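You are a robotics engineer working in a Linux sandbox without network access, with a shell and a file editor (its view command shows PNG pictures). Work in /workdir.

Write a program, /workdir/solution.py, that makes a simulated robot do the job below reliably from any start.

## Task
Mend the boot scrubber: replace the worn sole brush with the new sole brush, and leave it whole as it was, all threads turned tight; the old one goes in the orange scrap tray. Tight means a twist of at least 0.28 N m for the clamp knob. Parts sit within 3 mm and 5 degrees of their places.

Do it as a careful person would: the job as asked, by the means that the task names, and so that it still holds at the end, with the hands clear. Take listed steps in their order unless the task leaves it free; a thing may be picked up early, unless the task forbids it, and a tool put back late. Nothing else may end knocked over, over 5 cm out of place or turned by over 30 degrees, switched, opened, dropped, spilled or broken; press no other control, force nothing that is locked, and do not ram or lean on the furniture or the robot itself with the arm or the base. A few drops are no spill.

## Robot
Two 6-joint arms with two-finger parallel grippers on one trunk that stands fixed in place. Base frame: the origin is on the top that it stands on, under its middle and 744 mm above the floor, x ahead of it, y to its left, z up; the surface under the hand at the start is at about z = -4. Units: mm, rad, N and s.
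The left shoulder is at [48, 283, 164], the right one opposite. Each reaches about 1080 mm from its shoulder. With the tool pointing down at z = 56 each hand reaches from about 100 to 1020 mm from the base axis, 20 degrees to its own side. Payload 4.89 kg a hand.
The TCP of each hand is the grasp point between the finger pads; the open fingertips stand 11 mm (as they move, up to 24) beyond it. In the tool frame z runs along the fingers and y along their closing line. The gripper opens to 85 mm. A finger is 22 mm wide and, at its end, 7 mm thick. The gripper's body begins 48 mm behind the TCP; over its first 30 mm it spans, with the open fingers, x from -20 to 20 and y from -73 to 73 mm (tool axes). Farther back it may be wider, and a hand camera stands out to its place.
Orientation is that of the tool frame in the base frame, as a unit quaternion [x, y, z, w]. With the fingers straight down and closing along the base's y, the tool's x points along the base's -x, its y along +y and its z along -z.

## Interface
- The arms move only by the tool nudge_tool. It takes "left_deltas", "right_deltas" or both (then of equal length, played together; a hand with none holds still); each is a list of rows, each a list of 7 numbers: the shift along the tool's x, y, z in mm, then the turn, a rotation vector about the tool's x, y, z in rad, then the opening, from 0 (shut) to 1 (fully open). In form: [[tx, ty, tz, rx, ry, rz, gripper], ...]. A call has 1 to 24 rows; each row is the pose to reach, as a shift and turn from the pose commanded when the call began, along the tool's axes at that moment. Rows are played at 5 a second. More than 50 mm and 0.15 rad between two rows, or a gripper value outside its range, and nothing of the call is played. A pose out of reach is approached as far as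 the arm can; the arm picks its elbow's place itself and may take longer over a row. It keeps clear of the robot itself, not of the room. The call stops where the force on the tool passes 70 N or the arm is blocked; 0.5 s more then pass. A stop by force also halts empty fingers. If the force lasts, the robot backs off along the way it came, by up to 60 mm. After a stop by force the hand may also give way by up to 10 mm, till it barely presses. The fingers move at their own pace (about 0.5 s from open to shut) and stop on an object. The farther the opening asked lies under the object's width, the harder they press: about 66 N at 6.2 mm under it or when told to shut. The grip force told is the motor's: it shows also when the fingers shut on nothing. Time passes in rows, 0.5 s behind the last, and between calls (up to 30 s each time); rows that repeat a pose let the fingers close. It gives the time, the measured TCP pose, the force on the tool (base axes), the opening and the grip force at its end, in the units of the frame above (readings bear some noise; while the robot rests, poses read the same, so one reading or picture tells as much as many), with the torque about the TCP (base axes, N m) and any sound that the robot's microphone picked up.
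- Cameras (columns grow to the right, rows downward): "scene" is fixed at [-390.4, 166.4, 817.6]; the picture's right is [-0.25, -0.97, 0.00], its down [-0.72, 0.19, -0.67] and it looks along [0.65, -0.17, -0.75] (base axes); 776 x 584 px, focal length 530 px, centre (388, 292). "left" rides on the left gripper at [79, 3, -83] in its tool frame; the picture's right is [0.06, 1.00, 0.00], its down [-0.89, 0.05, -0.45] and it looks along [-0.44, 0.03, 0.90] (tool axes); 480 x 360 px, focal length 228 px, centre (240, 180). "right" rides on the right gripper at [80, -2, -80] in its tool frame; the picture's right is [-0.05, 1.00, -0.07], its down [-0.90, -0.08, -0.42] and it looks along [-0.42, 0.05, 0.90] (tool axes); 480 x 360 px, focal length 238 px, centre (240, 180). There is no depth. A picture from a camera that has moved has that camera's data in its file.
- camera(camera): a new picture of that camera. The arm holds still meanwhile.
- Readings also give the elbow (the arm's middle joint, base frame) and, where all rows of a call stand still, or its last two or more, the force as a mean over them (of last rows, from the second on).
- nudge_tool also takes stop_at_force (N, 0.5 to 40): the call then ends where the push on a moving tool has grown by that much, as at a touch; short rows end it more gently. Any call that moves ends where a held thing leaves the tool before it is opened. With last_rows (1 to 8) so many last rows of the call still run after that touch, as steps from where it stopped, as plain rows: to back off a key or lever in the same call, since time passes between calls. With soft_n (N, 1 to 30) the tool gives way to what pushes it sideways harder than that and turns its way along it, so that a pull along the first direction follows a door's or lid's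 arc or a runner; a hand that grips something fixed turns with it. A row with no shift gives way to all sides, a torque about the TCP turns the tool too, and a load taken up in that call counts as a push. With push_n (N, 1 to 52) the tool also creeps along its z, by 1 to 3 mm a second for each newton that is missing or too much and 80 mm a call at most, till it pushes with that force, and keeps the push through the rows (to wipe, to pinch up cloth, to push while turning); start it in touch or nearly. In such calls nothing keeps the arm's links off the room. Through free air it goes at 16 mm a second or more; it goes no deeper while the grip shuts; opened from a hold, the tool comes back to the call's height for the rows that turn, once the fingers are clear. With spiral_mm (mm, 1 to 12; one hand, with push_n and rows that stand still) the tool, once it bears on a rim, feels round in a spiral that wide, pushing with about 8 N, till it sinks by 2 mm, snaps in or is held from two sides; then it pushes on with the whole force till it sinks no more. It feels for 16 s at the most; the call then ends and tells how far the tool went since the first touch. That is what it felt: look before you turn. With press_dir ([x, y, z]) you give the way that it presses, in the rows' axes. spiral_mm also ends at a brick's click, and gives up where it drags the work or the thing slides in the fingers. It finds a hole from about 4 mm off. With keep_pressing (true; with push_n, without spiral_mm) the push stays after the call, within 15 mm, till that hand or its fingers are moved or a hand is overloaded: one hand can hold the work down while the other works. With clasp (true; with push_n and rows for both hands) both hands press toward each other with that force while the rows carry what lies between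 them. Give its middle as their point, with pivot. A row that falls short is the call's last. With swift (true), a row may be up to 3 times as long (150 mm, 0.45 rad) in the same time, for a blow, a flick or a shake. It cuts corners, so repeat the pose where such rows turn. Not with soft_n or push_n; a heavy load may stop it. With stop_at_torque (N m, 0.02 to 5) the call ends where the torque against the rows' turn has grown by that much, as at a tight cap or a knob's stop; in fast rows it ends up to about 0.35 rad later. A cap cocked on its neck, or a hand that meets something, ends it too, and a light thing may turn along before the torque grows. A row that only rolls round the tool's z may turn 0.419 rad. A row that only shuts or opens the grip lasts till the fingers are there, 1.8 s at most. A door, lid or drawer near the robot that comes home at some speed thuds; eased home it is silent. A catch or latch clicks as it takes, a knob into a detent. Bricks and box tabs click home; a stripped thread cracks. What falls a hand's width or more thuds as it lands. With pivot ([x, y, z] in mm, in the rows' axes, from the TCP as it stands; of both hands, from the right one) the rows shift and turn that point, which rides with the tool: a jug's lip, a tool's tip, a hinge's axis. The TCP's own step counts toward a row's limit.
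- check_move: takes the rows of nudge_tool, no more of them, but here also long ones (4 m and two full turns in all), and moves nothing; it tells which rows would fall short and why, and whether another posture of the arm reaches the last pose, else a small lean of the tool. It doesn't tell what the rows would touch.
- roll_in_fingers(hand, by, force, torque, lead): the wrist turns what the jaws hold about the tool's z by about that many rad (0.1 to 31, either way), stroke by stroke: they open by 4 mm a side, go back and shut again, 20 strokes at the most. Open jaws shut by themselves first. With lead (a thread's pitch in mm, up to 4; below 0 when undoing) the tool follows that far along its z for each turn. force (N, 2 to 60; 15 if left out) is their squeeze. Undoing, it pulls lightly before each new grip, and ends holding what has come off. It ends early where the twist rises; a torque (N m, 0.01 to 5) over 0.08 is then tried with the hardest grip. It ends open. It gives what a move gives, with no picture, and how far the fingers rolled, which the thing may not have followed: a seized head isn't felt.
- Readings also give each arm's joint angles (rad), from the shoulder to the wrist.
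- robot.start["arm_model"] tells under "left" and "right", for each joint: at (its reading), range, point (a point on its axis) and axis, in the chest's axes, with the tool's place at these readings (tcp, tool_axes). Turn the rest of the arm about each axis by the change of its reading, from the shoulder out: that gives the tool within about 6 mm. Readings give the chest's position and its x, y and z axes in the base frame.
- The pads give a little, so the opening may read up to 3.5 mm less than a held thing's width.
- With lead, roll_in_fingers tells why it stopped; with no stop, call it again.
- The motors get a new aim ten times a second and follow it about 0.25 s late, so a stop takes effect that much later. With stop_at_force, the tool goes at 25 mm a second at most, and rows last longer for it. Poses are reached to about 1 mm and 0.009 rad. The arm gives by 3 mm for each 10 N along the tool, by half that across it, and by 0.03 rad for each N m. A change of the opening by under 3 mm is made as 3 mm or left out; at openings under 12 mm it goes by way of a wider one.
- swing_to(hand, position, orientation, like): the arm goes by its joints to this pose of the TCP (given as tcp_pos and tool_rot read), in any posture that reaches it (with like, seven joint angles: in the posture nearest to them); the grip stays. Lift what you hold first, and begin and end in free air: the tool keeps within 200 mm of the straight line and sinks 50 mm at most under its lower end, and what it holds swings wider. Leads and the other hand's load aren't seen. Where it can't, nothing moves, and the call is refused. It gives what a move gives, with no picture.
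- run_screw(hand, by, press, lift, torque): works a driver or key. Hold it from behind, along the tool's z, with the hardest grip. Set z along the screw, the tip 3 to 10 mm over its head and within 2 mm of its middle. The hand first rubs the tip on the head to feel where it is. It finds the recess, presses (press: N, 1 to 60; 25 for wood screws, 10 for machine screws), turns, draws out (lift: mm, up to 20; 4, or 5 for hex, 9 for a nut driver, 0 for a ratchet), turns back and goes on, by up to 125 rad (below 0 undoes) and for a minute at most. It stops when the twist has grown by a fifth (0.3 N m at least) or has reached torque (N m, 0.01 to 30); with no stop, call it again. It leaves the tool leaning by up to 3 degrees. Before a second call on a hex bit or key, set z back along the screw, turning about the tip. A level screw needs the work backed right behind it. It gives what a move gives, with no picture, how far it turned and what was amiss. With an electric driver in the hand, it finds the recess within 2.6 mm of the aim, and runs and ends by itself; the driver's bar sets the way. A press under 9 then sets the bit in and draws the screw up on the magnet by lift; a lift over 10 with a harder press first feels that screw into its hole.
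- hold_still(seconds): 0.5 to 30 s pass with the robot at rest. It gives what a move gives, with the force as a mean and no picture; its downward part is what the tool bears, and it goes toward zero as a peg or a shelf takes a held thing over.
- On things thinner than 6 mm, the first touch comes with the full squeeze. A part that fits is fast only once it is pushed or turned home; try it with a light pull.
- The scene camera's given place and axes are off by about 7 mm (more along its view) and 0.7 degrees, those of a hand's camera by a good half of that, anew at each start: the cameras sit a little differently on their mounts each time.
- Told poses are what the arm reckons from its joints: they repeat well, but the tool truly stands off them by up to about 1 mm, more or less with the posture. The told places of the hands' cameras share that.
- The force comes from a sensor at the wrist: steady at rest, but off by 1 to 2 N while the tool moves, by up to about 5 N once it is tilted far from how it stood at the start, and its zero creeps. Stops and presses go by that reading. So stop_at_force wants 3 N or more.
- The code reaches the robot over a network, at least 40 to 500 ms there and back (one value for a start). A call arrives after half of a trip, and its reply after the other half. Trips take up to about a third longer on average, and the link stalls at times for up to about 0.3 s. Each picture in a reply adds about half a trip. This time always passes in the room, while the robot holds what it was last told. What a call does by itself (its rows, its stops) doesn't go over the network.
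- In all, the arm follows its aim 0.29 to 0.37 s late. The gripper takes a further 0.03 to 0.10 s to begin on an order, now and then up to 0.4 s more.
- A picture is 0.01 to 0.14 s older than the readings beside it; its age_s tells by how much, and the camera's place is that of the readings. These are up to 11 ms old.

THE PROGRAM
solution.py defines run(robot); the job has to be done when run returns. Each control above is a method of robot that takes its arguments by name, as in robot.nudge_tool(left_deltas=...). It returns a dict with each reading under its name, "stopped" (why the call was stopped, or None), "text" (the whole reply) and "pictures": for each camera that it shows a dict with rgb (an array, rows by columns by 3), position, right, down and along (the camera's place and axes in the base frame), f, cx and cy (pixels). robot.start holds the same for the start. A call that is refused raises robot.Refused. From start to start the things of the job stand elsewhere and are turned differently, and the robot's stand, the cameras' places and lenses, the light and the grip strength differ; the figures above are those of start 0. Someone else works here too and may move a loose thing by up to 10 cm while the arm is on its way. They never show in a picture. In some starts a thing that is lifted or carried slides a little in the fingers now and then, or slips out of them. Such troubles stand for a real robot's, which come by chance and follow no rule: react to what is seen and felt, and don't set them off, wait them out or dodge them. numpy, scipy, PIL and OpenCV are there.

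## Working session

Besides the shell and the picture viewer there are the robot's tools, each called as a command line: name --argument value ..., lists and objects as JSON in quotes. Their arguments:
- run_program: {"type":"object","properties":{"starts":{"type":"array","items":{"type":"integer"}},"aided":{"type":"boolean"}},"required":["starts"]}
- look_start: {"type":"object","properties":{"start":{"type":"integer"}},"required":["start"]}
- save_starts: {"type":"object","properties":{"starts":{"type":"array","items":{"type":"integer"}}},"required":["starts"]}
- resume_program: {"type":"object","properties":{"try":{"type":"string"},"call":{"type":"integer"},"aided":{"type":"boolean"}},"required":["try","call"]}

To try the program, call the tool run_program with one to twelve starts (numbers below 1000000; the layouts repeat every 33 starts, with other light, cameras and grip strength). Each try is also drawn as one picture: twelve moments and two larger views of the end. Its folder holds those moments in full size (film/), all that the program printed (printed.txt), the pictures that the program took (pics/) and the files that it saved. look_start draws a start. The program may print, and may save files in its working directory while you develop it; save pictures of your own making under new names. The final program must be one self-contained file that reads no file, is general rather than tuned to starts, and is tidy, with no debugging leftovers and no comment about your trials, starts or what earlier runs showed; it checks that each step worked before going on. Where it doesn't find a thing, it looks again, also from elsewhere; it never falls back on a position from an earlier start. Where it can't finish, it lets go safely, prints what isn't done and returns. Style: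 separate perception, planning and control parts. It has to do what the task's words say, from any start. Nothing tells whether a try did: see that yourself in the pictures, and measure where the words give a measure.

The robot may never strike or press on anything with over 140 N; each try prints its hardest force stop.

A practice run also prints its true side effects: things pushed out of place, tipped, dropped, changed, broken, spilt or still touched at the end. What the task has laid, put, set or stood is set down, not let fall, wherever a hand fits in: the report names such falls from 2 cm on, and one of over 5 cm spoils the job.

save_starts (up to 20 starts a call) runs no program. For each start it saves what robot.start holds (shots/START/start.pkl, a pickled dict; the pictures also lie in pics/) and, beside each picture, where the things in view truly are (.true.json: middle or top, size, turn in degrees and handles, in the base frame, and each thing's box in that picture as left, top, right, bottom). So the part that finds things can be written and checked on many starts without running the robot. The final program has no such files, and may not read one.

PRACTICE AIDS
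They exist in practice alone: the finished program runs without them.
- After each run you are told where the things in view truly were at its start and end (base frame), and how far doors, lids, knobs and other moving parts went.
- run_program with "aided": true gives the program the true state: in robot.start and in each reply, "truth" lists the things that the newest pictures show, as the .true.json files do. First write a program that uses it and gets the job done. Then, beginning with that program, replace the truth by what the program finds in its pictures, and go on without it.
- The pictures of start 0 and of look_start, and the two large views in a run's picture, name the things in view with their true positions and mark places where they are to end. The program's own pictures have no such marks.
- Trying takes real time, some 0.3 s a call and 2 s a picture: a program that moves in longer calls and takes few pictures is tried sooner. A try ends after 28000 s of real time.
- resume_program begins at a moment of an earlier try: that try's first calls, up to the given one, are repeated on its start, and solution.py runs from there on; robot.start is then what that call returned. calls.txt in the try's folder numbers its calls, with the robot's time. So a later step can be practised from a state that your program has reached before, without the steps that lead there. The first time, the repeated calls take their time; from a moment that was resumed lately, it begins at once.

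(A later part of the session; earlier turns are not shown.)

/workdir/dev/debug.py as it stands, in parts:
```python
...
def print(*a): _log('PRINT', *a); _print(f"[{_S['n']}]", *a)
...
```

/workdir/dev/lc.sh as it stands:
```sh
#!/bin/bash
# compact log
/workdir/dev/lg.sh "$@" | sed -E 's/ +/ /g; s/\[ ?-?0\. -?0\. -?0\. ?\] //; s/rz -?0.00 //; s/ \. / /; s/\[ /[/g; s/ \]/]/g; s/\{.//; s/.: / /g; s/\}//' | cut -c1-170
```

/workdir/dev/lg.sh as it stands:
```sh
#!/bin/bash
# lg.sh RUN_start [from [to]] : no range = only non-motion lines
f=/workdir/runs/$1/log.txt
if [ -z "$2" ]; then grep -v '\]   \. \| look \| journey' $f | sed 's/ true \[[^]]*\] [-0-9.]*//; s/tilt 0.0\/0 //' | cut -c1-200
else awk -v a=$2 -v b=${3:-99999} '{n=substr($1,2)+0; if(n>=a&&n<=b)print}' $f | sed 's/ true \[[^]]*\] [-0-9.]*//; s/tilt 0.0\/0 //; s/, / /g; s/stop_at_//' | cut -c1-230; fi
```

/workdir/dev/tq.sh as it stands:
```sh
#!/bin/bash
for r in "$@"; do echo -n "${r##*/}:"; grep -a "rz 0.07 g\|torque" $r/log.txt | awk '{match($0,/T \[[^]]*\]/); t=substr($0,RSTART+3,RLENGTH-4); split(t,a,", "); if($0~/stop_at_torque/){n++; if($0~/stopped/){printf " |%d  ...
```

run_program --starts '[14,20,21,22,23,24,25,26,27,28,29,30]' --aided true

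```text
start 14: the program ran to its end; ended at 770 s after 335 calls; force stops 0; side effects: none; picture: runs/029_start14/film.png
truly, at the start (base frame, mm): scrubber base middle [258.0, -169.0, 62.0], turned -96.0 degrees; new sole brush middle [427.0, -459.0, 16.0], turned -11.0 degrees; scraper frame middle [258.0, -169.0, 41.0], turned -96.0 degrees; side brush middle [268.0, -78.0, 68.0], turned -96.0 degrees; side brush middle [248.0, -261.0, 68.0], turned 84.0 degrees; clamp knob middle [270.0, -59.0, 124.0], turned -131.0 degrees; clamp knob middle [246.0, -280.0, 124.0], turned -122.0 degrees; worn sole brush middle [258.0, -169.0, 29.0], turned -96.0 degrees; orange scrap tray top [276.0, 123.0, -1.0], turned -132.0 degrees; scrubber leaflet middle [585.0, -181.0, 129.0], turned -96.0 degrees
truly, at the end (base frame, mm): scrubber base middle [255.0, -171.0, 62.0], turned -97.0 degrees; new sole brush middle [256.0, -171.0, 29.0], turned 83.0 degrees; scraper frame middle [256.0, -171.0, 41.0], turned -97.0 degrees; side brush middle [266.0, -79.0, 68.0], turned -97.0 degrees; side brush middle [243.0, -263.0, 68.0], turned 83.0 degrees; clamp knob middle [269.0, -61.0, 123.0], turned 34.0 degrees; clamp knob middle [242.0, -281.0, 123.0], turned 97.0 degrees; worn sole brush middle [278.0, 123.0, 20.0], turned -42.0 degrees; orange scrap tray top [276.0, 123.0, -1.0], turned -132.0 degrees; scrubber leaflet middle [585.0, -181.0, 129.0], turned -96.0 degrees

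start 20: the program ran to its end; ended at 770 s after 341 calls; force stops 0; side effects: none; picture: runs/029_start20/film.png
truly, at the start (base frame, mm): scrubber base middle [292.0, -64.0, 65.0], turned -123.0 degrees; new sole brush middle [287.0, -312.0, 21.0], turned 15.0 degrees; scraper frame middle [292.0, -64.0, 45.0], turned -123.0 degrees; side brush middle [340.0, 11.0, 71.0], turned -123.0 degrees; side brush middle [244.0, -139.0, 71.0], turned 57.0 degrees; clamp knob middle [350.0, 27.0, 126.0], turned -30.0 degrees; clamp knob middle [234.0, -154.0, 124.0], turned -123.0 degrees; worn sole brush middle [292.0, -64.0, 33.0], turned -123.0 degrees; orange scrap tray top [375.0, 187.0, 4.0], turned -102.0 degrees; scrubber leaflet middle [583.0, -168.0, 141.0], turned -99.0 degrees; scrap tray middle [375.0, 187.0, 19.0], turned -102.0 degrees
truly, at the end (base frame, mm): scrubber base middle [291.0, -63.0, 65.0], turned -123.0 degrees; new sole brush middle [291.0, -63.0, 33.0], turned -122.0 degrees; scraper frame middle [291.0, -63.0, 45.0], turned -123.0 degrees; side brush middle [338.0, 11.0, 71.0], turned -122.0 degrees; side brush middle [242.0, -137.0, 71.0], turned 58.0 degrees; clamp knob middle [348.0, 27.0, 124.0], turned -66.0 degrees; clamp knob middle [233.0, -154.0, 124.0], turned 99.0 degrees; worn sole brush middle [375.0, 188.0, 25.0], turned -12.0 degrees; orange scrap tray top [375.0, 187.0, 4.0], turned -102.0 degrees; scrap tray middle [375.0, 187.0, 19.0], turned -102.0 degrees; scrubber leaflet middle [583.0, -168.0, 141.0], turned -99.0 degrees

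start 21: the program ran to its end; ended at 881 s after 368 calls; force stops 0; side effects: none; picture: runs/029_start21/film.png
truly, at the start (base frame, mm): scrubber base middle [367.0, -21.0, 54.0], turned -85.0 degrees; new sole brush middle [357.0, -326.0, 10.0], turned 164.0 degrees; scraper frame middle [367.0, -21.0, 34.0], turned -85.0 degrees; side brush middle [359.0, 66.0, 60.0], turned -85.0 degrees; side brush middle [375.0, -109.0, 60.0], turned 95.0 degrees; clamp knob middle [357.0, 84.0, 114.0], turned -28.0 degrees; clamp knob middle [377.0, -127.0, 114.0], turned 71.0 degrees; worn sole brush middle [367.0, -21.0, 22.0], turned -85.0 degrees; orange scrap tray top [301.0, 228.0, -6.0], turned -54.0 degrees; scrubber leaflet middle [604.0, -28.0, 114.0], turned -87.0 degrees; scrap tray middle [301.0, 228.0, 7.0], turned -54.0 degrees
truly, at the end (base frame, mm): scrubber base middle [366.0, -21.0, 54.0], turned -85.0 degrees; new sole brush middle [366.0, -21.0, 22.0], turned 95.0 degrees; scraper frame middle [366.0, -22.0, 34.0], turned -85.0 degrees; side brush middle [360.0, 66.0, 60.0], turned -85.0 degrees; side brush middle [373.0, -108.0, 60.0], turned 95.0 degrees; clamp knob middle [357.0, 84.0, 112.0], turned -26.0 degrees; clamp knob middle [375.0, -126.0, 112.0], turned 34.0 degrees; worn sole brush middle [303.0, 228.0, 14.0], turned -143.0 degrees; orange scrap tray top [301.0, 228.0, -6.0], turned -54.0 degrees; scrap tray middle [301.0, 228.0, 7.0], turned -54.0 degrees
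[209] Trying again: the side brush slipped out of the fingers.
[229] Trying again: the side brush slipped out of the fingers.

start 22: the program ran to its end; ended at 966 s after 395 calls; force stops 0; side effects: none; picture: runs/029_start22/film.png
truly, at the start (base frame, mm): scrubber base middle [229.0, -109.0, 60.0], turned -91.0 degrees; new sole brush middle [244.0, -347.0, 18.0], turned 173.0 degrees; scraper frame middle [229.0, -109.0, 41.0], turned -91.0 degrees; side brush middle [230.0, -27.0, 65.0], turned -91.0 degrees; side brush middle [228.0, -191.0, 65.0], turned 89.0 degrees; clamp knob middle [230.0, -10.0, 115.0], turned -118.0 degrees; clamp knob middle [228.0, -208.0, 114.0], turned -91.0 degrees; worn sole brush middle [229.0, -109.0, 30.0], turned -91.0 degrees; orange scrap tray top [157.0, 242.0, 3.0], turned -84.0 degrees; scrubber leaflet middle [465.0, 13.0, 133.0], turned -95.0 degrees
truly, at the end (base frame, mm): scrubber base middle [219.0, -126.0, 60.0], turned -89.0 degrees; new sole brush middle [219.0, -126.0, 30.0], turned 91.0 degrees; scraper frame middle [219.0, -126.0, 40.0], turned -89.0 degrees; side brush middle [218.0, -44.0, 65.0], turned -89.0 degrees; side brush middle [220.0, -208.0, 65.0], turned 91.0 degrees; clamp knob middle [217.0, -27.0, 114.0], turned -160.0 degrees; clamp knob middle [220.0, -226.0, 114.0], turned -165.0 degrees; worn sole brush middle [157.0, 242.0, 22.0], turned -174.0 degrees; orange scrap tray top [158.0, 242.0, 3.0], turned -84.0 degrees
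[183] Trying again: the new brush did not go into its place.
[257] Trying again: the side brush has been moved.

start 23: the program ran to its end; ended at 998 s after 425 calls; force stops 0; side effects: none; picture: runs/029_start23/film.png
truly, at the start (base frame, mm): scrubber base middle [213.0, -28.0, 56.0], turned -63.0 degrees; new sole brush middle [258.0, -285.0, 16.0], turned 20.0 degrees; scraper frame middle [213.0, -28.0, 37.0], turned -63.0 degrees; side brush middle [177.0, 44.0, 61.0], turned -63.0 degrees; side brush middle [249.0, -100.0, 61.0], turned 117.0 degrees; clamp knob middle [169.0, 58.0, 112.0], turned 54.0 degrees; clamp knob middle [257.0, -115.0, 111.0], turned 80.0 degrees; worn sole brush middle [213.0, -28.0, 27.0], turned -63.0 degrees; orange scrap tray top [369.0, 260.0, 1.0], turned -66.0 degrees; scrubber leaflet middle [491.0, -112.0, 122.0], turned -81.0 degrees; scrap tray middle [369.0, 260.0, 15.0], turned -66.0 degrees
truly, at the end (base frame, mm): scrubber base middle [299.0, -199.0, 56.0], turned 119.0 degrees; new sole brush middle [300.0, -199.0, 27.0], turned 119.0 degrees; scraper frame middle [299.0, -199.0, 37.0], turned 119.0 degrees; side brush middle [338.0, -270.0, 61.0], turned 119.0 degrees; side brush middle [260.0, -129.0, 61.0], turned -61.0 degrees; clamp knob middle [345.0, -284.0, 109.0], turned 100.0 degrees; clamp knob middle [252.0, -114.0, 109.0], turned 83.0 degrees; worn sole brush middle [369.0, 260.0, 20.0], turned -155.0 degrees; scrap tray middle [369.0, 260.0, 15.0], turned -66.0 degrees
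[201] Trying again: the fingers did not close on the part.

start 24: the program ran to its end; ended at 287 s after 116 calls; force stops 0; side effects: none; picture: runs/029_start24/film.png
truly, at the start (base frame, mm): scrubber base middle [222.0, -14.0, 54.0], turned -95.0 degrees; new sole brush middle [408.0, -16.0, 12.0], turned -101.0 degrees; scraper frame middle [222.0, -14.0, 35.0], turned -95.0 degrees; side brush middle [229.0, 69.0, 60.0], turned -95.0 degrees; side brush middle [216.0, -97.0, 60.0], turned 85.0 degrees; clamp knob middle [230.0, 86.0, 111.0], turned 162.0 degrees; clamp knob middle [214.0, -114.0, 110.0], turned 101.0 degrees; worn sole brush middle [222.0, -14.0, 24.0], turned -95.0 degrees; orange scrap tray top [326.0, 245.0, -3.0], turned -82.0 degrees; scrubber leaflet middle [592.0, -47.0, 119.0], turned -96.0 degrees; scrap tray middle [326.0, 245.0, 11.0], turned -82.0 degrees
truly, at the end (base frame, mm): scrubber base middle [222.0, -14.0, 54.0], turned -95.0 degrees; new sole brush middle [408.0, -16.0, 12.0], turned -101.0 degrees; scraper frame middle [222.0, -14.0, 35.0], turned -95.0 degrees; side brush middle [229.0, 69.0, 60.0], turned -95.0 degrees; side brush middle [215.0, -97.0, 60.0], turned 86.0 degrees; clamp knob middle [50.0, 149.0, 5.0], turned -125.0 degrees; clamp knob middle [575.0, -350.0, 5.0], turned 72.0 degrees; worn sole brush middle [222.0, -14.0, 24.0], turned -95.0 degrees; orange scrap tray top [326.0, 245.0, -3.0], turned -82.0 degrees; scrubber leaflet middle [592.0, -47.0, 119.0], turned -96.0 degrees; scrap tray middle [326.0, 245.0, 11.0], turned -82.0 degrees
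[100] Trying again: the right arm did not get where it was sent (out of reach).
[101] Trying again: the left arm did not get where it was sent (out of reach).
[102] Trying again: the left arm did not get where it was sent (out of reach).
[103] Trying again: the left arm did not get where it was sent (out of reach).
[104] Trying again: the left arm did not get where it was sent (out of reach).
[105] Trying again: the left arm did not get where it was sent (out of reach).
[106] Trying again: the left arm did not get where it was sent (out of reach).
[107] Trying again: the left arm did not get where it was sent (out of reach).
[108] Trying again: the left arm did not get where it was sent (out of reach).
[108] Stopped because the side brush could not be moved to its place. Not done: take the scrubber apart; put the worn brush in the tray; fit the new brush; put the scrubber together and tighten the knobs.
[109] While letting go: the left arm did not get where it was sent (out of reach).
[110] While letting go: the left arm did not get where it was sent (out of reach).

start 25: the program ran to its end; ended at 826 s after 350 calls; force stops 0; side effects: none; picture: runs/029_start25/film.png
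truly, at the start (base frame, mm): scrubber base middle [210.0, -1.0, 59.0], turned -54.0 degrees; new sole brush middle [276.0, -326.0, 18.0], turned 165.0 degrees; scraper frame middle [210.0, -1.0, 40.0], turned -54.0 degrees; side brush middle [161.0, 65.0, 64.0], turned -54.0 degrees; side brush middle [258.0, -66.0, 64.0], turned 126.0 degrees; clamp knob middle [151.0, 79.0, 113.0], turned -54.0 degrees; clamp knob middle [268.0, -80.0, 113.0], turned -54.0 degrees; worn sole brush middle [210.0, -1.0, 29.0], turned -54.0 degrees; orange scrap tray top [48.0, 191.0, 3.0], turned -60.0 degrees; scrubber leaflet middle [453.0, -19.0, 122.0], turned -56.0 degrees; scrap tray middle [48.0, 191.0, 16.0], turned -60.0 degrees
truly, at the end (base frame, mm): scrubber base middle [204.0, -4.0, 59.0], turned -59.0 degrees; new sole brush middle [205.0, -4.0, 29.0], turned 121.0 degrees; scraper frame middle [205.0, -4.0, 40.0], turned -59.0 degrees; side brush middle [163.0, 65.0, 64.0], turned -58.0 degrees; side brush middle [246.0, -75.0, 64.0], turned 121.0 degrees; clamp knob middle [154.0, 80.0, 113.0], turned 45.0 degrees; clamp knob middle [255.0, -89.0, 113.0], turned 52.0 degrees; worn sole brush middle [52.0, 193.0, 22.0], turned -150.0 degrees; orange scrap tray top [48.0, 191.0, 3.0], turned -60.0 degrees; scrubber leaflet middle [453.0, -19.0, 122.0], turned -56.0 degrees

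start 26: the program ran to its end; ended at 741 s after 348 calls; force stops 0; side effects: none; picture: runs/029_start26/film.png
truly, at the start (base frame, mm): scrubber base middle [310.0, -64.0, 63.0], turned -132.0 degrees; new sole brush middle [232.0, -326.0, 19.0], turned -164.0 degrees; scraper frame middle [310.0, -64.0, 43.0], turned -132.0 degrees; side brush middle [368.0, 1.0, 69.0], turned -132.0 degrees; side brush middle [252.0, -129.0, 69.0], turned 48.0 degrees; clamp knob middle [380.0, 14.0, 123.0], turned 48.0 degrees; clamp knob middle [239.0, -143.0, 122.0], turned -121.0 degrees; worn sole brush middle [310.0, -64.0, 32.0], turned -132.0 degrees; orange scrap tray top [321.0, 220.0, 3.0], turned -77.0 degrees; scrubber leaflet middle [560.0, -132.0, 142.0], turned -104.0 degrees; scrap tray middle [321.0, 220.0, 16.0], turned -77.0 degrees
truly, at the end (base frame, mm): scrubber base middle [308.0, -64.0, 63.0], turned -132.0 degrees; new sole brush middle [309.0, -63.0, 32.0], turned 48.0 degrees; scraper frame middle [308.0, -63.0, 43.0], turned -132.0 degrees; side brush middle [366.0, 2.0, 69.0], turned -132.0 degrees; side brush middle [249.0, -128.0, 69.0], turned 48.0 degrees; clamp knob middle [379.0, 14.0, 121.0], turned 71.0 degrees; clamp knob middle [238.0, -142.0, 121.0], turned -178.0 degrees; worn sole brush middle [321.0, 220.0, 23.0], turned -167.0 degrees; orange scrap tray top [321.0, 220.0, 3.0], turned -77.0 degrees; scrap tray middle [321.0, 220.0, 16.0], turned -77.0 degrees; scrubber leaflet middle [560.0, -132.0, 142.0], turned -104.0 degrees
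[294] Trying again: the knob is not where it was.

start 27: the program ran to its end; ended at 725 s after 344 calls; force stops 0; side effects: none; picture: runs/029_start27/film.png
truly, at the start (base frame, mm): scrubber base middle [227.0, -49.0, 59.0], turned -85.0 degrees; new sole brush middle [446.0, -280.0, 17.0], turned -133.0 degrees; scraper frame middle [227.0, -49.0, 40.0], turned -85.0 degrees; side brush middle [220.0, 35.0, 65.0], turned -85.0 degrees; side brush middle [233.0, -132.0, 65.0], turned 95.0 degrees; clamp knob middle [219.0, 52.0, 117.0], turned 48.0 degrees; clamp knob middle [235.0, -150.0, 117.0], turned 145.0 degrees; worn sole brush middle [227.0, -49.0, 29.0], turned -85.0 degrees; orange scrap tray top [239.0, 222.0, 2.0], turned -97.0 degrees; scrubber leaflet middle [621.0, 18.0, 139.0], turned -82.0 degrees
truly, at the end (base frame, mm): scrubber base middle [227.0, -49.0, 59.0], turned -86.0 degrees; new sole brush middle [227.0, -49.0, 29.0], turned 94.0 degrees; scraper frame middle [228.0, -49.0, 40.0], turned -86.0 degrees; side brush middle [222.0, 35.0, 65.0], turned -86.0 degrees; side brush middle [234.0, -132.0, 65.0], turned 94.0 degrees; clamp knob middle [220.0, 52.0, 115.0], turned 94.0 degrees; clamp knob middle [235.0, -150.0, 115.0], turned -145.0 degrees; worn sole brush middle [238.0, 222.0, 21.0], turned -7.0 degrees; orange scrap tray top [239.0, 222.0, 2.0], turned -97.0 degrees; scrap tray middle [239.0, 222.0, 15.0], turned -97.0 degrees
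[206] Trying again: the fingers met something on their way to the side brush.

start 28: the program ran to its end; ended at 788 s after 345 calls; force stops 0; side effects: none; picture: runs/029_start28/film.png
truly, at the start (base frame, mm): scrubber base middle [250.0, -76.0, 60.0], turned -91.0 degrees; new sole brush middle [422.0, -356.0, 17.0], turned 3.0 degrees; scraper frame middle [250.0, -76.0, 40.0], turned -91.0 degrees; side brush middle [251.0, 8.0, 65.0], turned -91.0 degrees; side brush middle [249.0, -160.0, 65.0], turned 89.0 degrees; clamp knob middle [252.0, 26.0, 117.0], turned 45.0 degrees; clamp knob middle [249.0, -178.0, 116.0], turned -91.0 degrees; worn sole brush middle [250.0, -76.0, 29.0], turned -91.0 degrees; orange scrap tray top [347.0, 168.0, 2.0], turned -93.0 degrees; scrubber leaflet middle [596.0, 30.0, 121.0], turned -98.0 degrees; scrap tray middle [347.0, 168.0, 16.0], turned -93.0 degrees
truly, at the end (base frame, mm): scrubber base middle [249.0, -76.0, 60.0], turned -91.0 degrees; new sole brush middle [250.0, -76.0, 29.0], turned -91.0 degrees; scraper frame middle [250.0, -77.0, 40.0], turned -91.0 degrees; side brush middle [251.0, 7.0, 65.0], turned -91.0 degrees; side brush middle [247.0, -160.0, 65.0], turned 89.0 degrees; clamp knob middle [251.0, 25.0, 116.0], turned 145.0 degrees; clamp knob middle [248.0, -178.0, 116.0], turned -112.0 degrees; worn sole brush middle [346.0, 170.0, 22.0], turned -3.0 degrees; orange scrap tray top [347.0, 168.0, 2.0], turned -93.0 degrees; scrap tray middle [347.0, 168.0, 16.0], turned -93.0 degrees
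[248] Trying again: the knob has been moved.

start 29: the program ran to its end; ended at 795 s after 346 calls; force stops 0; side effects: none; picture: runs/029_start29/film.png
truly, at the start (base frame, mm): scrubber base middle [168.0, -7.0, 65.0], turned -87.0 degrees; new sole brush middle [333.0, -149.0, 18.0], turned 106.0 degrees; scraper frame middle [168.0, -7.0, 43.0], turned -87.0 degrees; side brush middle [163.0, 87.0, 71.0], turned -87.0 degrees; side brush middle [174.0, -101.0, 71.0], turned 93.0 degrees; clamp knob middle [162.0, 106.0, 127.0], turned -87.0 degrees; clamp knob middle [175.0, -120.0, 127.0], turned -87.0 degrees; worn sole brush middle [168.0, -7.0, 31.0], turned -87.0 degrees; orange scrap tray top [385.0, 249.0, 0.0], turned -60.0 degrees; scrubber leaflet middle [583.0, -35.0, 128.0], turned -74.0 degrees; scrap tray middle [385.0, 249.0, 14.0], turned -60.0 degrees
truly, at the end (base frame, mm): scrubber base middle [167.0, -7.0, 65.0], turned -87.0 degrees; new sole brush middle [168.0, -7.0, 31.0], turned 93.0 degrees; scraper frame middle [166.0, -7.0, 43.0], turned -87.0 degrees; side brush middle [161.0, 87.0, 71.0], turned -86.0 degrees; side brush middle [172.0, -100.0, 71.0], turned 94.0 degrees; clamp knob middle [161.0, 106.0, 127.0], turned -105.0 degrees; clamp knob middle [174.0, -120.0, 127.0], turned -169.0 degrees; worn sole brush middle [385.0, 249.0, 22.0], turned -150.0 degrees; orange scrap tray top [385.0, 249.0, 0.0], turned -60.0 degrees; scrap tray middle [385.0, 249.0, 14.0], turned -60.0 degrees

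start 30: the program ran to its end; ended at 148 s after 58 calls; force stops 0; side effects: none; picture: runs/029_start30/film.png
truly, at the start (base frame, mm): scrubber base middle [251.0, -14.0, 55.0], turned -79.0 degrees; new sole brush middle [405.0, -286.0, 10.0], turned -52.0 degrees; scraper frame middle [251.0, -14.0, 34.0], turned -79.0 degrees; side brush middle [234.0, 72.0, 60.0], turned -79.0 degrees; side brush middle [268.0, -100.0, 60.0], turned 101.0 degrees; clamp knob middle [230.0, 90.0, 114.0], turned 114.0 degrees; clamp knob middle [272.0, -118.0, 115.0], turned -179.0 degrees; worn sole brush middle [251.0, -14.0, 22.0], turned -79.0 degrees; scrubber leaflet middle [577.0, -11.0, 122.0], turned -77.0 degrees; scrap tray middle [292.0, 221.0, 8.0], turned -88.0 degrees
truly, at the end (base frame, mm): scrubber base middle [251.0, -14.0, 55.0], turned -79.0 degrees; new sole brush middle [405.0, -286.0, 10.0], turned -52.0 degrees; scraper frame middle [251.0, -14.0, 34.0], turned -79.0 degrees; side brush middle [234.0, 72.0, 60.0], turned -79.0 degrees; side brush middle [268.0, -100.0, 60.0], turned 101.0 degrees; clamp knob middle [230.0, 90.0, 114.0], turned 114.0 degrees; clamp knob middle [271.0, -118.0, 120.0], turned 40.0 degrees; worn sole brush middle [251.0, -14.0, 22.0], turned -79.0 degrees; scrubber leaflet middle [577.0, -11.0, 122.0], turned -77.0 degrees; scrap tray middle [292.0, 221.0, 8.0], turned -88.0 degrees
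[42] Trying again: the right arm did not get where it was sent (out of reach).
[43] Trying again: the left arm did not get where it was sent (out of reach).
[44] Trying again: the left arm did not get where it was sent (out of reach).
[45] Trying again: the left arm did not get where it was sent (out of reach).
[46] Trying again: the left arm did not get where it was sent (out of reach).
[47] Trying again: the left arm did not get where it was sent (out of reach).
[48] Trying again: the left arm did not get where it was sent (out of reach).
[49] Trying again: the left arm did not get where it was sent (out of reach).
[50] Trying again: the left arm did not get where it was sent (out of reach).
[50] Stopped because the knob could not be moved to its place. Not done: take the scrubber apart; put the worn brush in the tray; fit the new brush; put the scrubber together and tighten the knobs.
[51] While letting go: the left arm did not get where it was sent (out of reach).
[52] While letting go: the left arm did not get where it was sent (out of reach).
[56] While letting go: the left arm did not get where it was sent (out of reach).
[58] While letting go: the left arm did not get where it was sent (out of reach).
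```

```bash
cd /workdir && dev/lg.sh 029_start23 | cut -c1-170 | sed -n 8,200p | grep -v PLAN
```

```text
[20 60s]  assembly None base err [-1.2 -0.6  0.8] yaw -0.2 len 265.4 sup 1.00 61
[20 60s] track True knob err [-1.4  0.4  2.7] yaw 0.4 sup 0.84 28
[44 145s] held knob err [-0.   0.7  3.5] yaw 3.2 tilt 0.3/0 
[46 151s] held knob err [-1.  -0.2  2.5] yaw 3.0 tilt 0.3/1 
[54 162s] track True knob err [-0.3  1.1  1.5] yaw 1.0 sup 0.89 34
[57 170s]  assembly None base err [-0.9  0.2  0.8] yaw -0.2 len 265.4 sup 0.66 61
[57 170s] track True knob err [-0.1  0.2  1.8] yaw 0.4 sup 0.80 25
[80 246s] held knob err [-0.4 -0.9  2.1] yaw -7.2 tilt 0.3/0 
[84 260s] held knob err [0.1 1.3 2.5] yaw -6.9 tilt 0.3/1 
[91 271s] track True knob err [-0.7 -0.   1.5] yaw 0.3 sup 0.90 36
[94 278s]  assembly None base err [-1.4 -0.4  0.8] yaw -0.1 len 265.4 sup 0.99 109
[94 278s] track True side brush err [-1.3  0.4  1. ] yaw 0.4 sup 1.00 66
[100 292s] held side brush err [-0.4  0.5  0.9] yaw 0.5 tilt 0.2/0 
[102 296s] held side brush err [-0.4  0.5  1.5] yaw 0.3 tilt 0.5/0 
[110 309s] track True side brush err [-1.4  1.   1.1] yaw 0.3 sup 0.94 78
[113 316s]  assembly None base err [-1.9  0.1  0.8] yaw -0.0 len 265.4 sup 0.93 116
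[113 316s] track True side brush err [-1.8  0.2  1. ] yaw -0.5 sup 0.99 65
[121 332s] held side brush err [-2.1 -0.3  1.1] yaw -0.9 tilt 0.2/0 
[123 335s] held side brush err [-1.9 -0.6  1.1] yaw -1.3 tilt 0.2/0 
[131 347s] track True side brush err [-0.3  0.1  1.1] yaw 0.1 sup 0.94 76
[134 356s]  assembly None base err [-1.5 -0.8  0.8] yaw -0.1 len 265.4 sup 0.93 85
[134 356s] track True frame err [-0.5 -0.1  1.2] yaw 0.1 sup 0.99 144
[142 372s] held frame err [-0.9 -0.5  1.4] yaw 0.1 tilt 0.3/0 
[144 377s] held frame err [-0.6  1.3  1.8] yaw 0.3 
[152 389s] track True frame err [-0.7  1.2  1. ] yaw 0.3 sup 0.98 178
[155 396s]  assembly None base err [-0.6  0.1  0.8] yaw -0.1 len 265.4 sup 0.80 227
[155 396s] track True worn brush err [-0.7 -0.2 -3.4] yaw -0.1 sup 0.94 79
[163 409s] held worn brush err [-1.   0.3 -2.9] yaw -0.4 tilt 0.4/0 
[165 414s] held worn brush err [ 0.3 -0.4 -1.9] yaw -0.7 tilt 0.5/1 
[165 414s] track True tray err [0.5 0.7 2.2] yaw 0.3 sup 0.82 80
[171 424s] track True worn brush err [-0.3  0.5 -3.4] yaw -0.3 sup 0.95 79
[174 432s] track True new brush err [-0.3  0.5 -0.2] yaw -0.0 sup 0.99 92
[179 439s] track True new brush err [-0.2  0.7 -0.2] yaw 0.0 sup 0.85 134
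[182 444s] held new brush err [0.2 0.8 0.4] yaw 0.3 tilt 0.1/0 
[184 448s] held new brush err [-0.8  0.3  0.8] yaw 0.3 tilt 0.2/0 
[184 448s]  assembly None base err [-0.7  0.2  0.8] yaw -0.0 len 265.4 sup 0.60 170
[184 448s] track True base err [-0.7  0.2  0.8] yaw -0.0 sup 0.60 170
[192 464s]  assembly None base err [-1.   0.3  0.8] yaw 0.0 len 265.4 sup 0.84 210
[192 464s] track True new brush err [-1.3 -0.  -0.2] yaw -0.0 sup 0.98 92
[194 470s] track True frame err [-0.8  0.9  1. ] yaw 0.2 sup 0.97 190
[199 477s] track False frame err [ 1.2 67.9  1. ] yaw 1.2 sup 0.00 164
[201 482s] PRINT Trying again: the fingers did not close on the part.
[212 508s] identify True 3  frame err [0.5 1.1 1. ] yaw -0.0 sup 0.89 571 10.1s
[214 524s] track True frame err [-0.2  0.7  1. ] yaw -0.1 sup 0.99 190
[219 532s] track True frame err [-0.2  0.7  1. ] yaw -0.1 sup 0.55 166
[222 537s] held frame err [-1.1  1.   1.2] yaw 0.1 tilt 0.3/0 
[224 542s] held frame err [-0.3 -0.   0.2] yaw 0.1 tilt 0.4/0 
[224 542s]  assembly None base err [-1.3 -0.4  0.8] yaw 0.1 len 265.4 sup 0.28 195
[224 542s] track True base err [-1.3 -0.4  0.8] yaw 0.1 sup 0.28 195
[233 559s]  assembly None base err [-1.3 -0.3  0.8] yaw -0.1 len 265.4 sup 0.99 56
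[233 559s] track True frame err [-0.4  0.   1.2] yaw 0.0 sup 0.99 135
[236 567s] track True side brush err [-0.7 -0.4  1.1] yaw -0.0 sup 0.94 76
[241 574s] track True side brush err [0.6 0.9 1.1] yaw 0.3 sup 0.92 114
[244 579s] held side brush err [-0.1  0.4  1.1] yaw 0.3 tilt 0.3/1 
[246 582s] held side brush err [-0.3 -0.1  1.5] yaw 0.3 tilt 0.3/1 
[246 582s]  assembly None base err [-2.   0.9  0.8] yaw -0.1 len 265.4 sup 0.80 109
[246 582s] track True base err [-2.   0.9  0.8] yaw -0.1 sup 0.80 109
[253 597s]  assembly None base err [-2.3  0.3  0.8] yaw -0.1 len 265.4 sup 0.93 115
[253 597s] track True side brush err [-0.6  0.8  1. ] yaw -0.6 sup 0.99 68
[256 605s] track True side brush err [-1.5  0.8  1.1] yaw 0.3 sup 0.94 78
[259 610s] track True side brush err [-1.4  1.8  1.1] yaw 0.3 sup 0.95 118
[262 615s] held side brush err [-0.7  0.3  1.3] yaw 0.3 tilt 0.1/0 
[264 620s] held side brush err [-0.1  0.3  0.1] yaw 0.1 tilt 0.1/0 
[264 620s]  assembly None base err [-2.   0.6  0.8] yaw -0.0 len 265.4 sup 0.86 100
[264 620s] track True base err [-2.   0.6  0.8] yaw -0.0 sup 0.86 100
[273 637s]  assembly None base err [-1.6 -0.5  0.8] yaw -0.0 len 265.4 sup 0.99 109
[273 637s] track True side brush err [-0.9 -0.1  1. ] yaw 0.2 sup 1.00 70
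[276 645s] track True knob err [-0.8  0.   1.5] yaw 0.5 sup 0.92 38
[281 651s] track True knob err [-0.8  0.   1.5] yaw 0.5 sup 0.62 45
[284 655s] held knob err [-0.9  0.2  1.6] yaw 0.4 tilt 0.5/0 
[286 658s] held knob err [-0.6  0.3  1.4] yaw -0.1 tilt 0.4/0 
[286 658s]  assembly None base err [-1.8  0.8  0.8] yaw -0.1 len 265.4 sup 1.00 94
[286 658s] track True base err [-1.8  0.8  0.8] yaw -0.1 sup 1.00 94
[318 771s]  assembly None base err [-0.2  0.8  0.8] yaw 0.5 len 265.4 sup 0.80 25
[318 771s] track True knob err [ 0.1 -1.2  3.4] yaw 0.0 sup 0.94 38
[321 782s] track True knob err [-0.3  0.9  1.5] yaw -0.0 sup 0.96 37
[324 786s] track True knob err [0.  1.  1.5] yaw -0.1 sup 0.62 49
[327 790s] held knob err [-0.4  0.5  2.1] yaw 0.9 tilt 0.3/0 
[329 792s] held knob err [-0.1  0.   1.9] yaw 1.6 tilt 0.3/0 
[329 792s]  assembly None base err [-1.   0.3  0.8] yaw 0.1 len 265.4 sup 1.00 48
[329 792s] track True base err [-1.   0.3  0.8] yaw 0.1 sup 1.00 48
[421 985s]  assembly None base err [-89.6 171.6   0.8] yaw 177.2 len 265.4 sup 0.18 40
[421 985s] track True knob err [-0.1  0.3  4.1] yaw -0.2 sup 0.89 27
```

View /workdir/runs/029_start23/film.png

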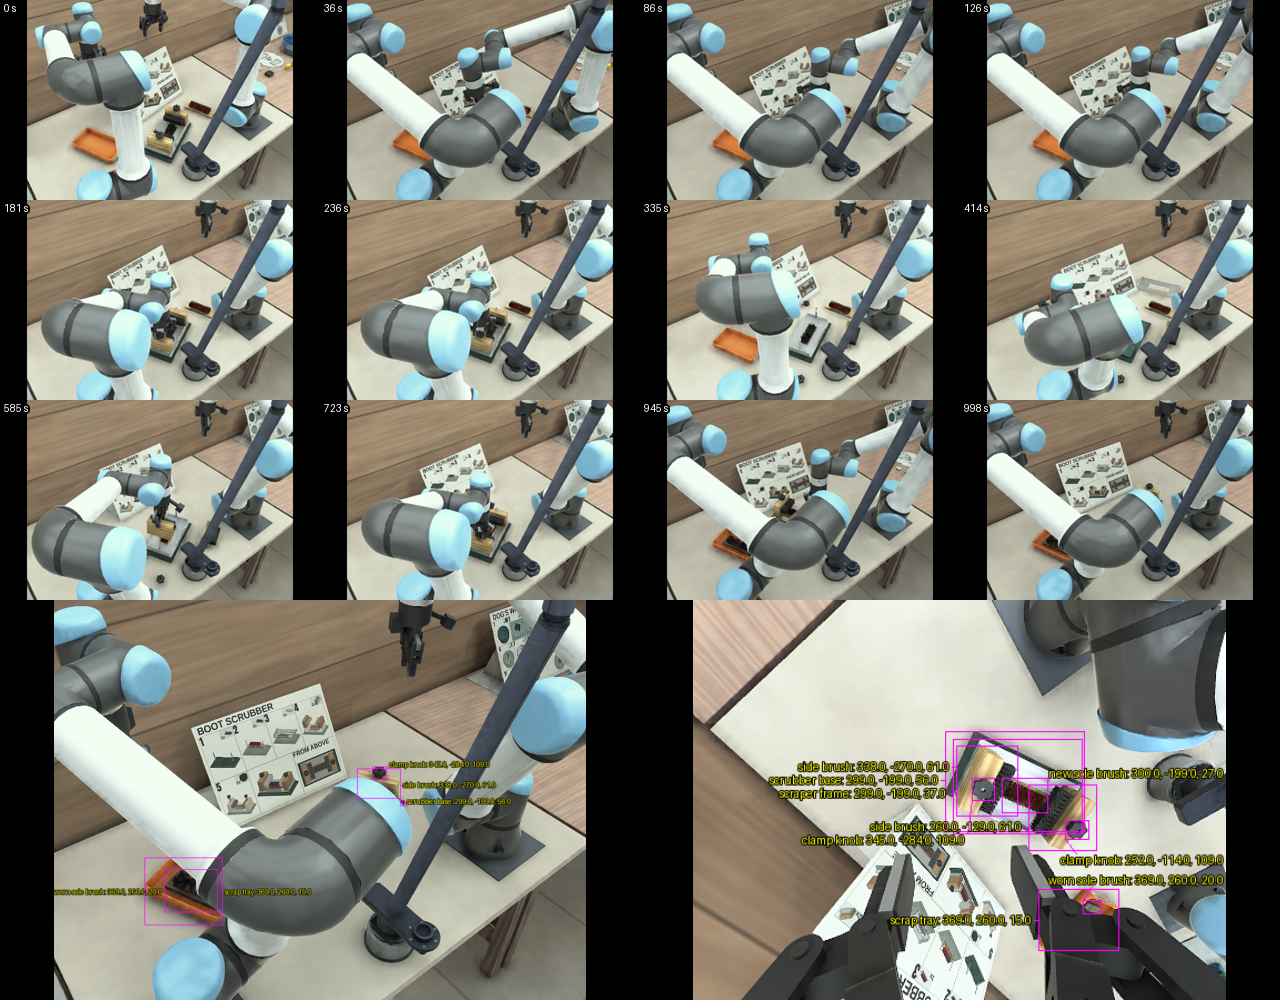

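```bash
cd /workdir && dev/tq.sh runs/029_* | cut -c1-900
```

```text
029_start14: |8 S-0.33: 0.25 0.39 0.6 0.78 |8 S-0.24: -0.29 -0.27 -0.36 0.67 0.78
029_start20: |8 S-0.37: 0.71 0.46 0.92 |8 S-0.22: 0.27 0.2 0.11 0.56 0.41 0.66
029_start21: |6 S-0.29: -0.05 0.32 0.17 0.53 0.43 0.72 0.68 |6 S-0.3: 0.32 0.15 0.51 0.51 0.71 0.84
029_start22: |6 S-0.29: -0.06 0.21 0.48 0.18 0.39 0.28 0.58 0.58 |6 S-0.31: -0.04 0.31 0.49 0.25 0.31 0.64 0.46 0.93
029_start23: |9 S-0.22: 0.11 0.19 0.24 -0.06 -0.05 0.61 0.8 |9 S-0.21: -0.16 0.01 -0.18 0.31 0.33 0.38 0.25 0.29 0.29 0.24 0.74 0.49 0.41 -0.07 0.6 0.13 0.33 0.37 0.44 0.41 |1 S-0.26: 0.58 -0.17 0.35 0.46 0.16 0.16 0.4 -0.18 0.61 -0.02 -0.04 0.48 0.44 0.15 0.04 0.19 0.36 0.15 0.1 0.34 |1 S0.12: -0.27 0.03 0.11 -0.13 0.98 -0.23 -0.34 0.72 -0.22 0.05 -0.23 0.89 0.29 0.11 0.48 0.6 -0.02 0.6
029_start24:
029_start25: 0.0 |7 S-0.23: 0.31 -0.18 0.33 0.07 0.18 0.34 0.37 0.53 0.69 0.75 |7 S-0.27: -0.09 0.37 -0.07 0.03 0.69 0.46 0.56
029_start26: |6 S-0.14: 0.17 0.05 0.29 0.46 0.39 0.55 0.37 0.59 0.58 |6 S-0.43: 0.51 0.51 0.53 0.63 0.85
029_start27: |6 S-0.19: 0.03 -0.02 0.04 0.35 0.61 0.41 0.73 |6 S-0.21: -0.07 0.34 0.49 0.14 0.57 0.6
029_start28: |6 S-0.19: 0.24 0.23 0.31 0.3 0.55 0.67 0.78 |6 S-0.2: 0.24 0.28 0.47 0.44 0.54 0.44 0.55 0.35 0.8 0.57
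029_start29: |6 S-0.28: 0.05 0.25 0.0 0.58 0.69 |6 S-0.46: 0.58 0.55 1.08
029_start30:
```

```bash
cd /workdir && dev/lc.sh 029_start23 305 318; dev/lc.sh 029_start23 345 362
```

```text
[305 749s] l 19 [-0. 0. 1.1] rz -0.68 g 31 torque 0.15 -> [167.5 58.9 127.4] F [0.5 1.8 1.6] T [-0.18 0.06 0.02] w 35.3 49.8 
[306 754s] l 19 rz 0.68 g 31 -> [167.5 59.0 127.5] F [0.35 0.08 0.35] T [0.03 0.0 0.0] w 35.6 51.9 
[307 756s] l 19 [-0. 0. 1.1] rz -0.68 g 31 torque 0.15 -> [167.4 58.8 127.3] F [0.2 -0.9 1.2] T [0.64 0.21 -0.22] w 35.6 52.6 stopped in row 6 (left hand the torque grew
[308 760s] l 8 rz -1.21 g 0 -> [167.2 59.4 127.2] F [-0.72 1.69 1.12] T [1.04 -2.04 -0.01] w 35.3 93.9 
[309 761s] l 1 rz 0.07 g 0 -> [167.1 59.6 127.4] F [-1.9 2.6 2.9] T [0.7 -1.23 0.11] w 35.3 92.4 
[310 762s] l 1 rz 0.07 g 0 -> [167.6 59.8 127.2] F [2.7 5.9 6.7] T [-0.19 2.11 0.19] w 35.3 91.6 
[311 763s] l 1 rz 0.07 g 0 -> [167.1 59.7 126.9] F [0.7 8.6 4.1] T [-0.87 1.98 0.24] w 35.3 91.4 
[312 764s] l 1 rz 0.07 g 0 -> [167.6 59.9 126.4] F [-7.2 2.7 2.9] T [1.08 -1.35 -0.06] w 34.6 91.0 
[313 766s] l 1 rz 0.07 g 0 -> [167.2 59.2 126.3] F [-5.8 4.9 9.4] T [1.02 -0.38 -0.05] w 34.6 90.6 
[314 767s] l 1 rz 0.07 g 0 -> [168.0 59.9 126.3] F [-3.6 4.9 2.5] T [0.27 -0.55 0.61] w 34.6 91.1 
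[315 768s] l 1 rz 0.07 g 0 -> [167.8 59.9 126.2] F [1.6 4.0 -0.6] T [-0.83 -0.11 0.8] w 34.6 90.2 
[316 770s] l 2 g 43 -> [167.1 59.2 126.1] F [0.31 0.29 -1.05] T [-0.06 0.05 -0.01] w 43.2 0.0 
[317 771s] l 2 [0.1 0. -50.] g 43 -> [167.3 59.2 177.5] F [0.2 0.4 0.0] T [-0.03 0.02 -0.02] w 43.2 0.0 
[318 771s] look left
[318 771s] assembly None base err [-0.2 0.8 0.8] yaw 0.5 len 265.4 sup 0.80 25
[318 771s] track True knob err [0.1 -1.2 3.4] yaw 0.0 sup 0.94 38
[318 771s] PLAN knob ('right' array([0. 0. 28.3]) 'cost 0' 'to' array([252.6 -113.2 105.6])) 0.2s
[318 771s] journey right [401.7 -172.9 76.8] [[1] [2 95 2] [2 57 3]] 0.1s
[345 855s] r 19 [-0. 0. 1.1] rz -0.68 g 31 torque 0.15 -> [251.9 -114.3 131.8] F [0.1 0.4 -0.1] T [-0.01 0.04 0.0] w 34.6 42.5 
[346 860s] r 19 rz 0.68 g 31 -> [251.8 -114.0 131.7] F [0.25 -0.6 0.37] T [0.1 0.01 0.02] w 35.6 52.6 
[347 865s] r 19 [-0. 0. 1.1] rz -0.68 g 31 torque 0.15 -> [252.3 -114.0 130.7] F [0.2 0.7 0.1] T [-0.05 0.04 0.02] w 35.6 52.9 
[348 871s] r 19 rz 0.68 g 31 -> [251.8 -114.0 130.8] F [-0.14 -0.48 -0.04] T [0.09 -0.02 0.0] w 36.0 59.0 
[349 876s] r 19 [0. 0. 1.1] rz -0.68 g 31 torque 0.15 -> [251.5 -114.7 129.6] F [-1.2 -1.5 -0.2] T [0.3 -0.26 0.03] w 36.0 58.7 
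[350 881s] r 19 rz 0.68 g 31 -> [251.5 -114.3 129.6] F [-0.13 -0.53 0.21] T [0.06 -0.04 0.02] w 35.3 51.5 
[351 886s] r 19 [0. 0. 1.1] rz -0.68 g 31 torque 0.15 -> [251.5 -114.5 128.6] F [-0.5 -1.3 -0.2] T [0.33 -0.15 0.02] w 35.3 51.4 
[352 892s] r 19 rz 0.68 g 31 -> [251.6 -114.2 128.4] F [0.33 -0.4 0.16] T [0.05 0.07 -0.01] w 35.6 52.3 
[353 894s] r 19 [-0. 0. 1.1] rz -0.68 g 31 torque 0.15 -> [251.5 -114.4 128.2] F [-2.0 -1.7 1.3] T [0.18 -0.52 -0.21] w 35.6 52.1 stopped in row 6 (right hand the torque 
[354 898s] r 9 rz -1.24 g 0 -> [251.2 -114.7 128.2] F [0.13 -0.85 0.84] T [-0.69 -0.62 0.18] w 35.6 94.4 
[355 899s] r 1 rz 0.07 g 0 -> [251.5 -114.0 128.4] F [-0.9 -1.6 2.1] T [-0.77 -0.5 -0.16] w 35.6 94.9 
[356 900s] r 1 rz 0.07 g 0 -> [251.5 -114.1 128.3] F [1.9 -4.8 -0.8] T [1.99 1.19 0.01] w 35.6 95.0 
[357 901s] r 1 rz 0.07 g 0 -> [251.5 -114.2 128.0] F [3.0 -5.4 -0.4] T [1.29 0.82 -0.18] w 35.3 94.5 
[358 902s] r 1 rz 0.07 g 0 -> [251.0 -114.6 127.8] F [-0.1 -4.3 0.0] T [1.82 0.31 0.31] w 35.3 94.7 
[359 903s] r 1 rz 0.07 g 0 -> [251.1 -113.8 127.7] F [1.0 3.5 -1.1] T [-0.57 0.07 0.33] w 35.3 94.7 
[360 904s] r 1 rz 0.07 g 0 -> [251.3 -114.1 127.5] F [-1.1 2.7 -1.1] T [-0.4 -0.11 0.38] w 35.3 94.8 
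[361 906s] r 1 rz 0.07 g 0 -> [251.1 -114.6 127.2] F [-3.0 -6.9 -0.3] T [1.9 -0.48 0.25] w 35.3 94.3 
[362 907s] r 1 rz 0.07 g 0 -> [250.5 -114.8 127.3] F [-3.8 3.0 3.4] T [-1.98 0.45 0.29] w 35.3 95.2 
```

```bash
cd /workdir && cat > dev/chat.py <<'EOF'
"""Chatter (|Txy|) against grip force while a knob is held on its stud."""
import re,sys,numpy as np
for r in sys.argv[1:]:
    light=[];hard=[]
    for l in open(r+'/log.txt'):
        m=re.search(r'rz (\S+) g (\d+) (.*)-> .* T \[([^\]]*)\] w (\S+) (\S+)',l)
        if not m: continue
        T=np.array(eval(m[4])); row=(float(m[6]),np.hypot(*T[:2]),float(m[5]),float(m[2]))
        if m[1]=='0.07' and m[2]=='0' and row[2]>30: hard.append(row)
        elif 'stop_at_torque' in m[3]: light.append(row)
    if hard:
        a,b=np.array(light),np.array(hard)
        print(r[5:].ljust(12),'light F %.0f-%.0f w %.1f ask %.0f ch %.2f max %.2f | hard F %.0f w %.1f ch %.2f max %.2f n %d'%(a[:,0].min(),a[:,0].max(),np.median(a[:,2]),a[0,3],np.median(a[:,1]),a[:,1].max(),np.median(b[:,0]),np.median(b[:,2]),np.median(b[:,1]),b[:,1].max(),len(b)))
EOF
python3 dev/chat.py runs/027_* runs/028_* runs/029_*
```

```text
027_start0   light F 23-38 w 40.7 ask 37 ch 0.15 max 0.55 | hard F 65 w 41.1 ch 0.45 max 0.92 n 15
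027_start4   light F 15-21 w 37.4 ask 33 ch 0.21 max 0.49 | hard F 43 w 36.8 ch 0.51 max 0.88 n 8
027_start7   light F 17-26 w 36.0 ask 32 ch 0.12 max 0.47 | hard F 47 w 35.2 ch 0.62 max 1.17 n 16
027_start8   light F 20-27 w 40.8 ask 37 ch 0.06 max 0.24 | hard F 53 w 40.5 ch 0.12 max 0.52 n 6
027_start9   light F 17-24 w 38.5 ask 34 ch 0.15 max 0.23 | hard F 62 w 38.9 ch 0.40 max 0.97 n 13
028_start10  light F 15-23 w 36.5 ask 32 ch 0.10 max 0.19 | hard F 59 w 35.6 ch 0.15 max 0.29 n 13
028_start11  light F 26-47 w 41.8 ask 38 ch 0.13 max 1.11 | hard F 90 w 42.0 ch 1.20 max 2.81 n 12
028_start12  light F 16-18 w 37.7 ask 33 ch 0.16 max 0.53 | hard F 46 w 36.7 ch 0.59 max 1.31 n 19
028_start13  light F 17-22 w 37.7 ask 33 ch 0.12 max 0.24 | hard F 37 w 37.0 ch 0.83 max 1.20 n 14
028_start15  light F 16-20 w 37.9 ask 34 ch 0.06 max 0.13 | hard F 40 w 37.4 ch 0.25 max 0.68 n 12
028_start16  light F 28-44 w 36.5 ask 32 ch 0.28 max 1.00 | hard F 77 w 36.7 ch 1.32 max 2.16 n 17
028_start17  light F 16-21 w 36.6 ask 32 ch 0.22 max 0.37 | hard F 43 w 36.1 ch 1.02 max 1.56 n 16
028_start18  light F 36-51 w 36.3 ask 32 ch 0.09 max 0.56 | hard F 94 w 35.6 ch 0.37 max 0.70 n 11
028_start19  light F 21-28 w 38.5 ask 34 ch 0.16 max 0.79 | hard F 69 w 38.4 ch 1.09 max 2.21 n 16
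028_start2   light F 26-36 w 35.9 ask 32 ch 0.12 max 0.26 | hard F 90 w 36.3 ch 0.34 max 0.71 n 12
028_start5   light F 17-25 w 38.4 ask 35 ch 0.17 max 0.39 | hard F 39 w 38.1 ch 0.28 max 0.56 n 18
029_start14  light F 17-19 w 40.9 ask 37 ch 0.10 max 0.94 | hard F 32 w 40.0 ch 0.98 max 1.32 n 9
029_start20  light F 16-22 w 39.3 ask 35 ch 0.10 max 0.36 | hard F 55 w 38.8 ch 0.83 max 1.30 n 9
029_start21  light F 20-30 w 38.8 ask 35 ch 0.07 max 0.10 | hard F 86 w 38.1 ch 0.57 max 1.13 n 13
029_start22  light F 16-23 w 36.3 ask 32 ch 0.13 max 0.29 | hard F 62 w 35.9 ch 0.96 max 1.56 n 16
029_start23  light F 42-62 w 35.6 ask 31 ch 0.08 max 0.78 | hard F 92 w 35.3 ch 1.47 max 2.87 n 65
029_start25  light F 17-29 w 35.9 ask 32 ch 0.11 max 0.44 | hard F 74 w 35.1 ch 0.93 max 2.02 n 18
029_start26  light F 16-18 w 38.6 ask 34 ch 0.14 max 0.38 | hard F 36 w 38.1 ch 0.53 max 0.79 n 14
029_start27  light F 20-27 w 37.2 ask 33 ch 0.07 max 0.45 | hard F 53 w 36.4 ch 0.52 max 1.01 n 13
029_start28  light F 17-23 w 37.1 ask 33 ch 0.11 max 0.33 | hard F 36 w 36.7 ch 0.71 max 1.06 n 17
029_start29  light F 15-18 w 41.4 ask 37 ch 0.14 max 0.28 | hard F 36 w 42.0 ch 0.76 max 0.92 n 8
```

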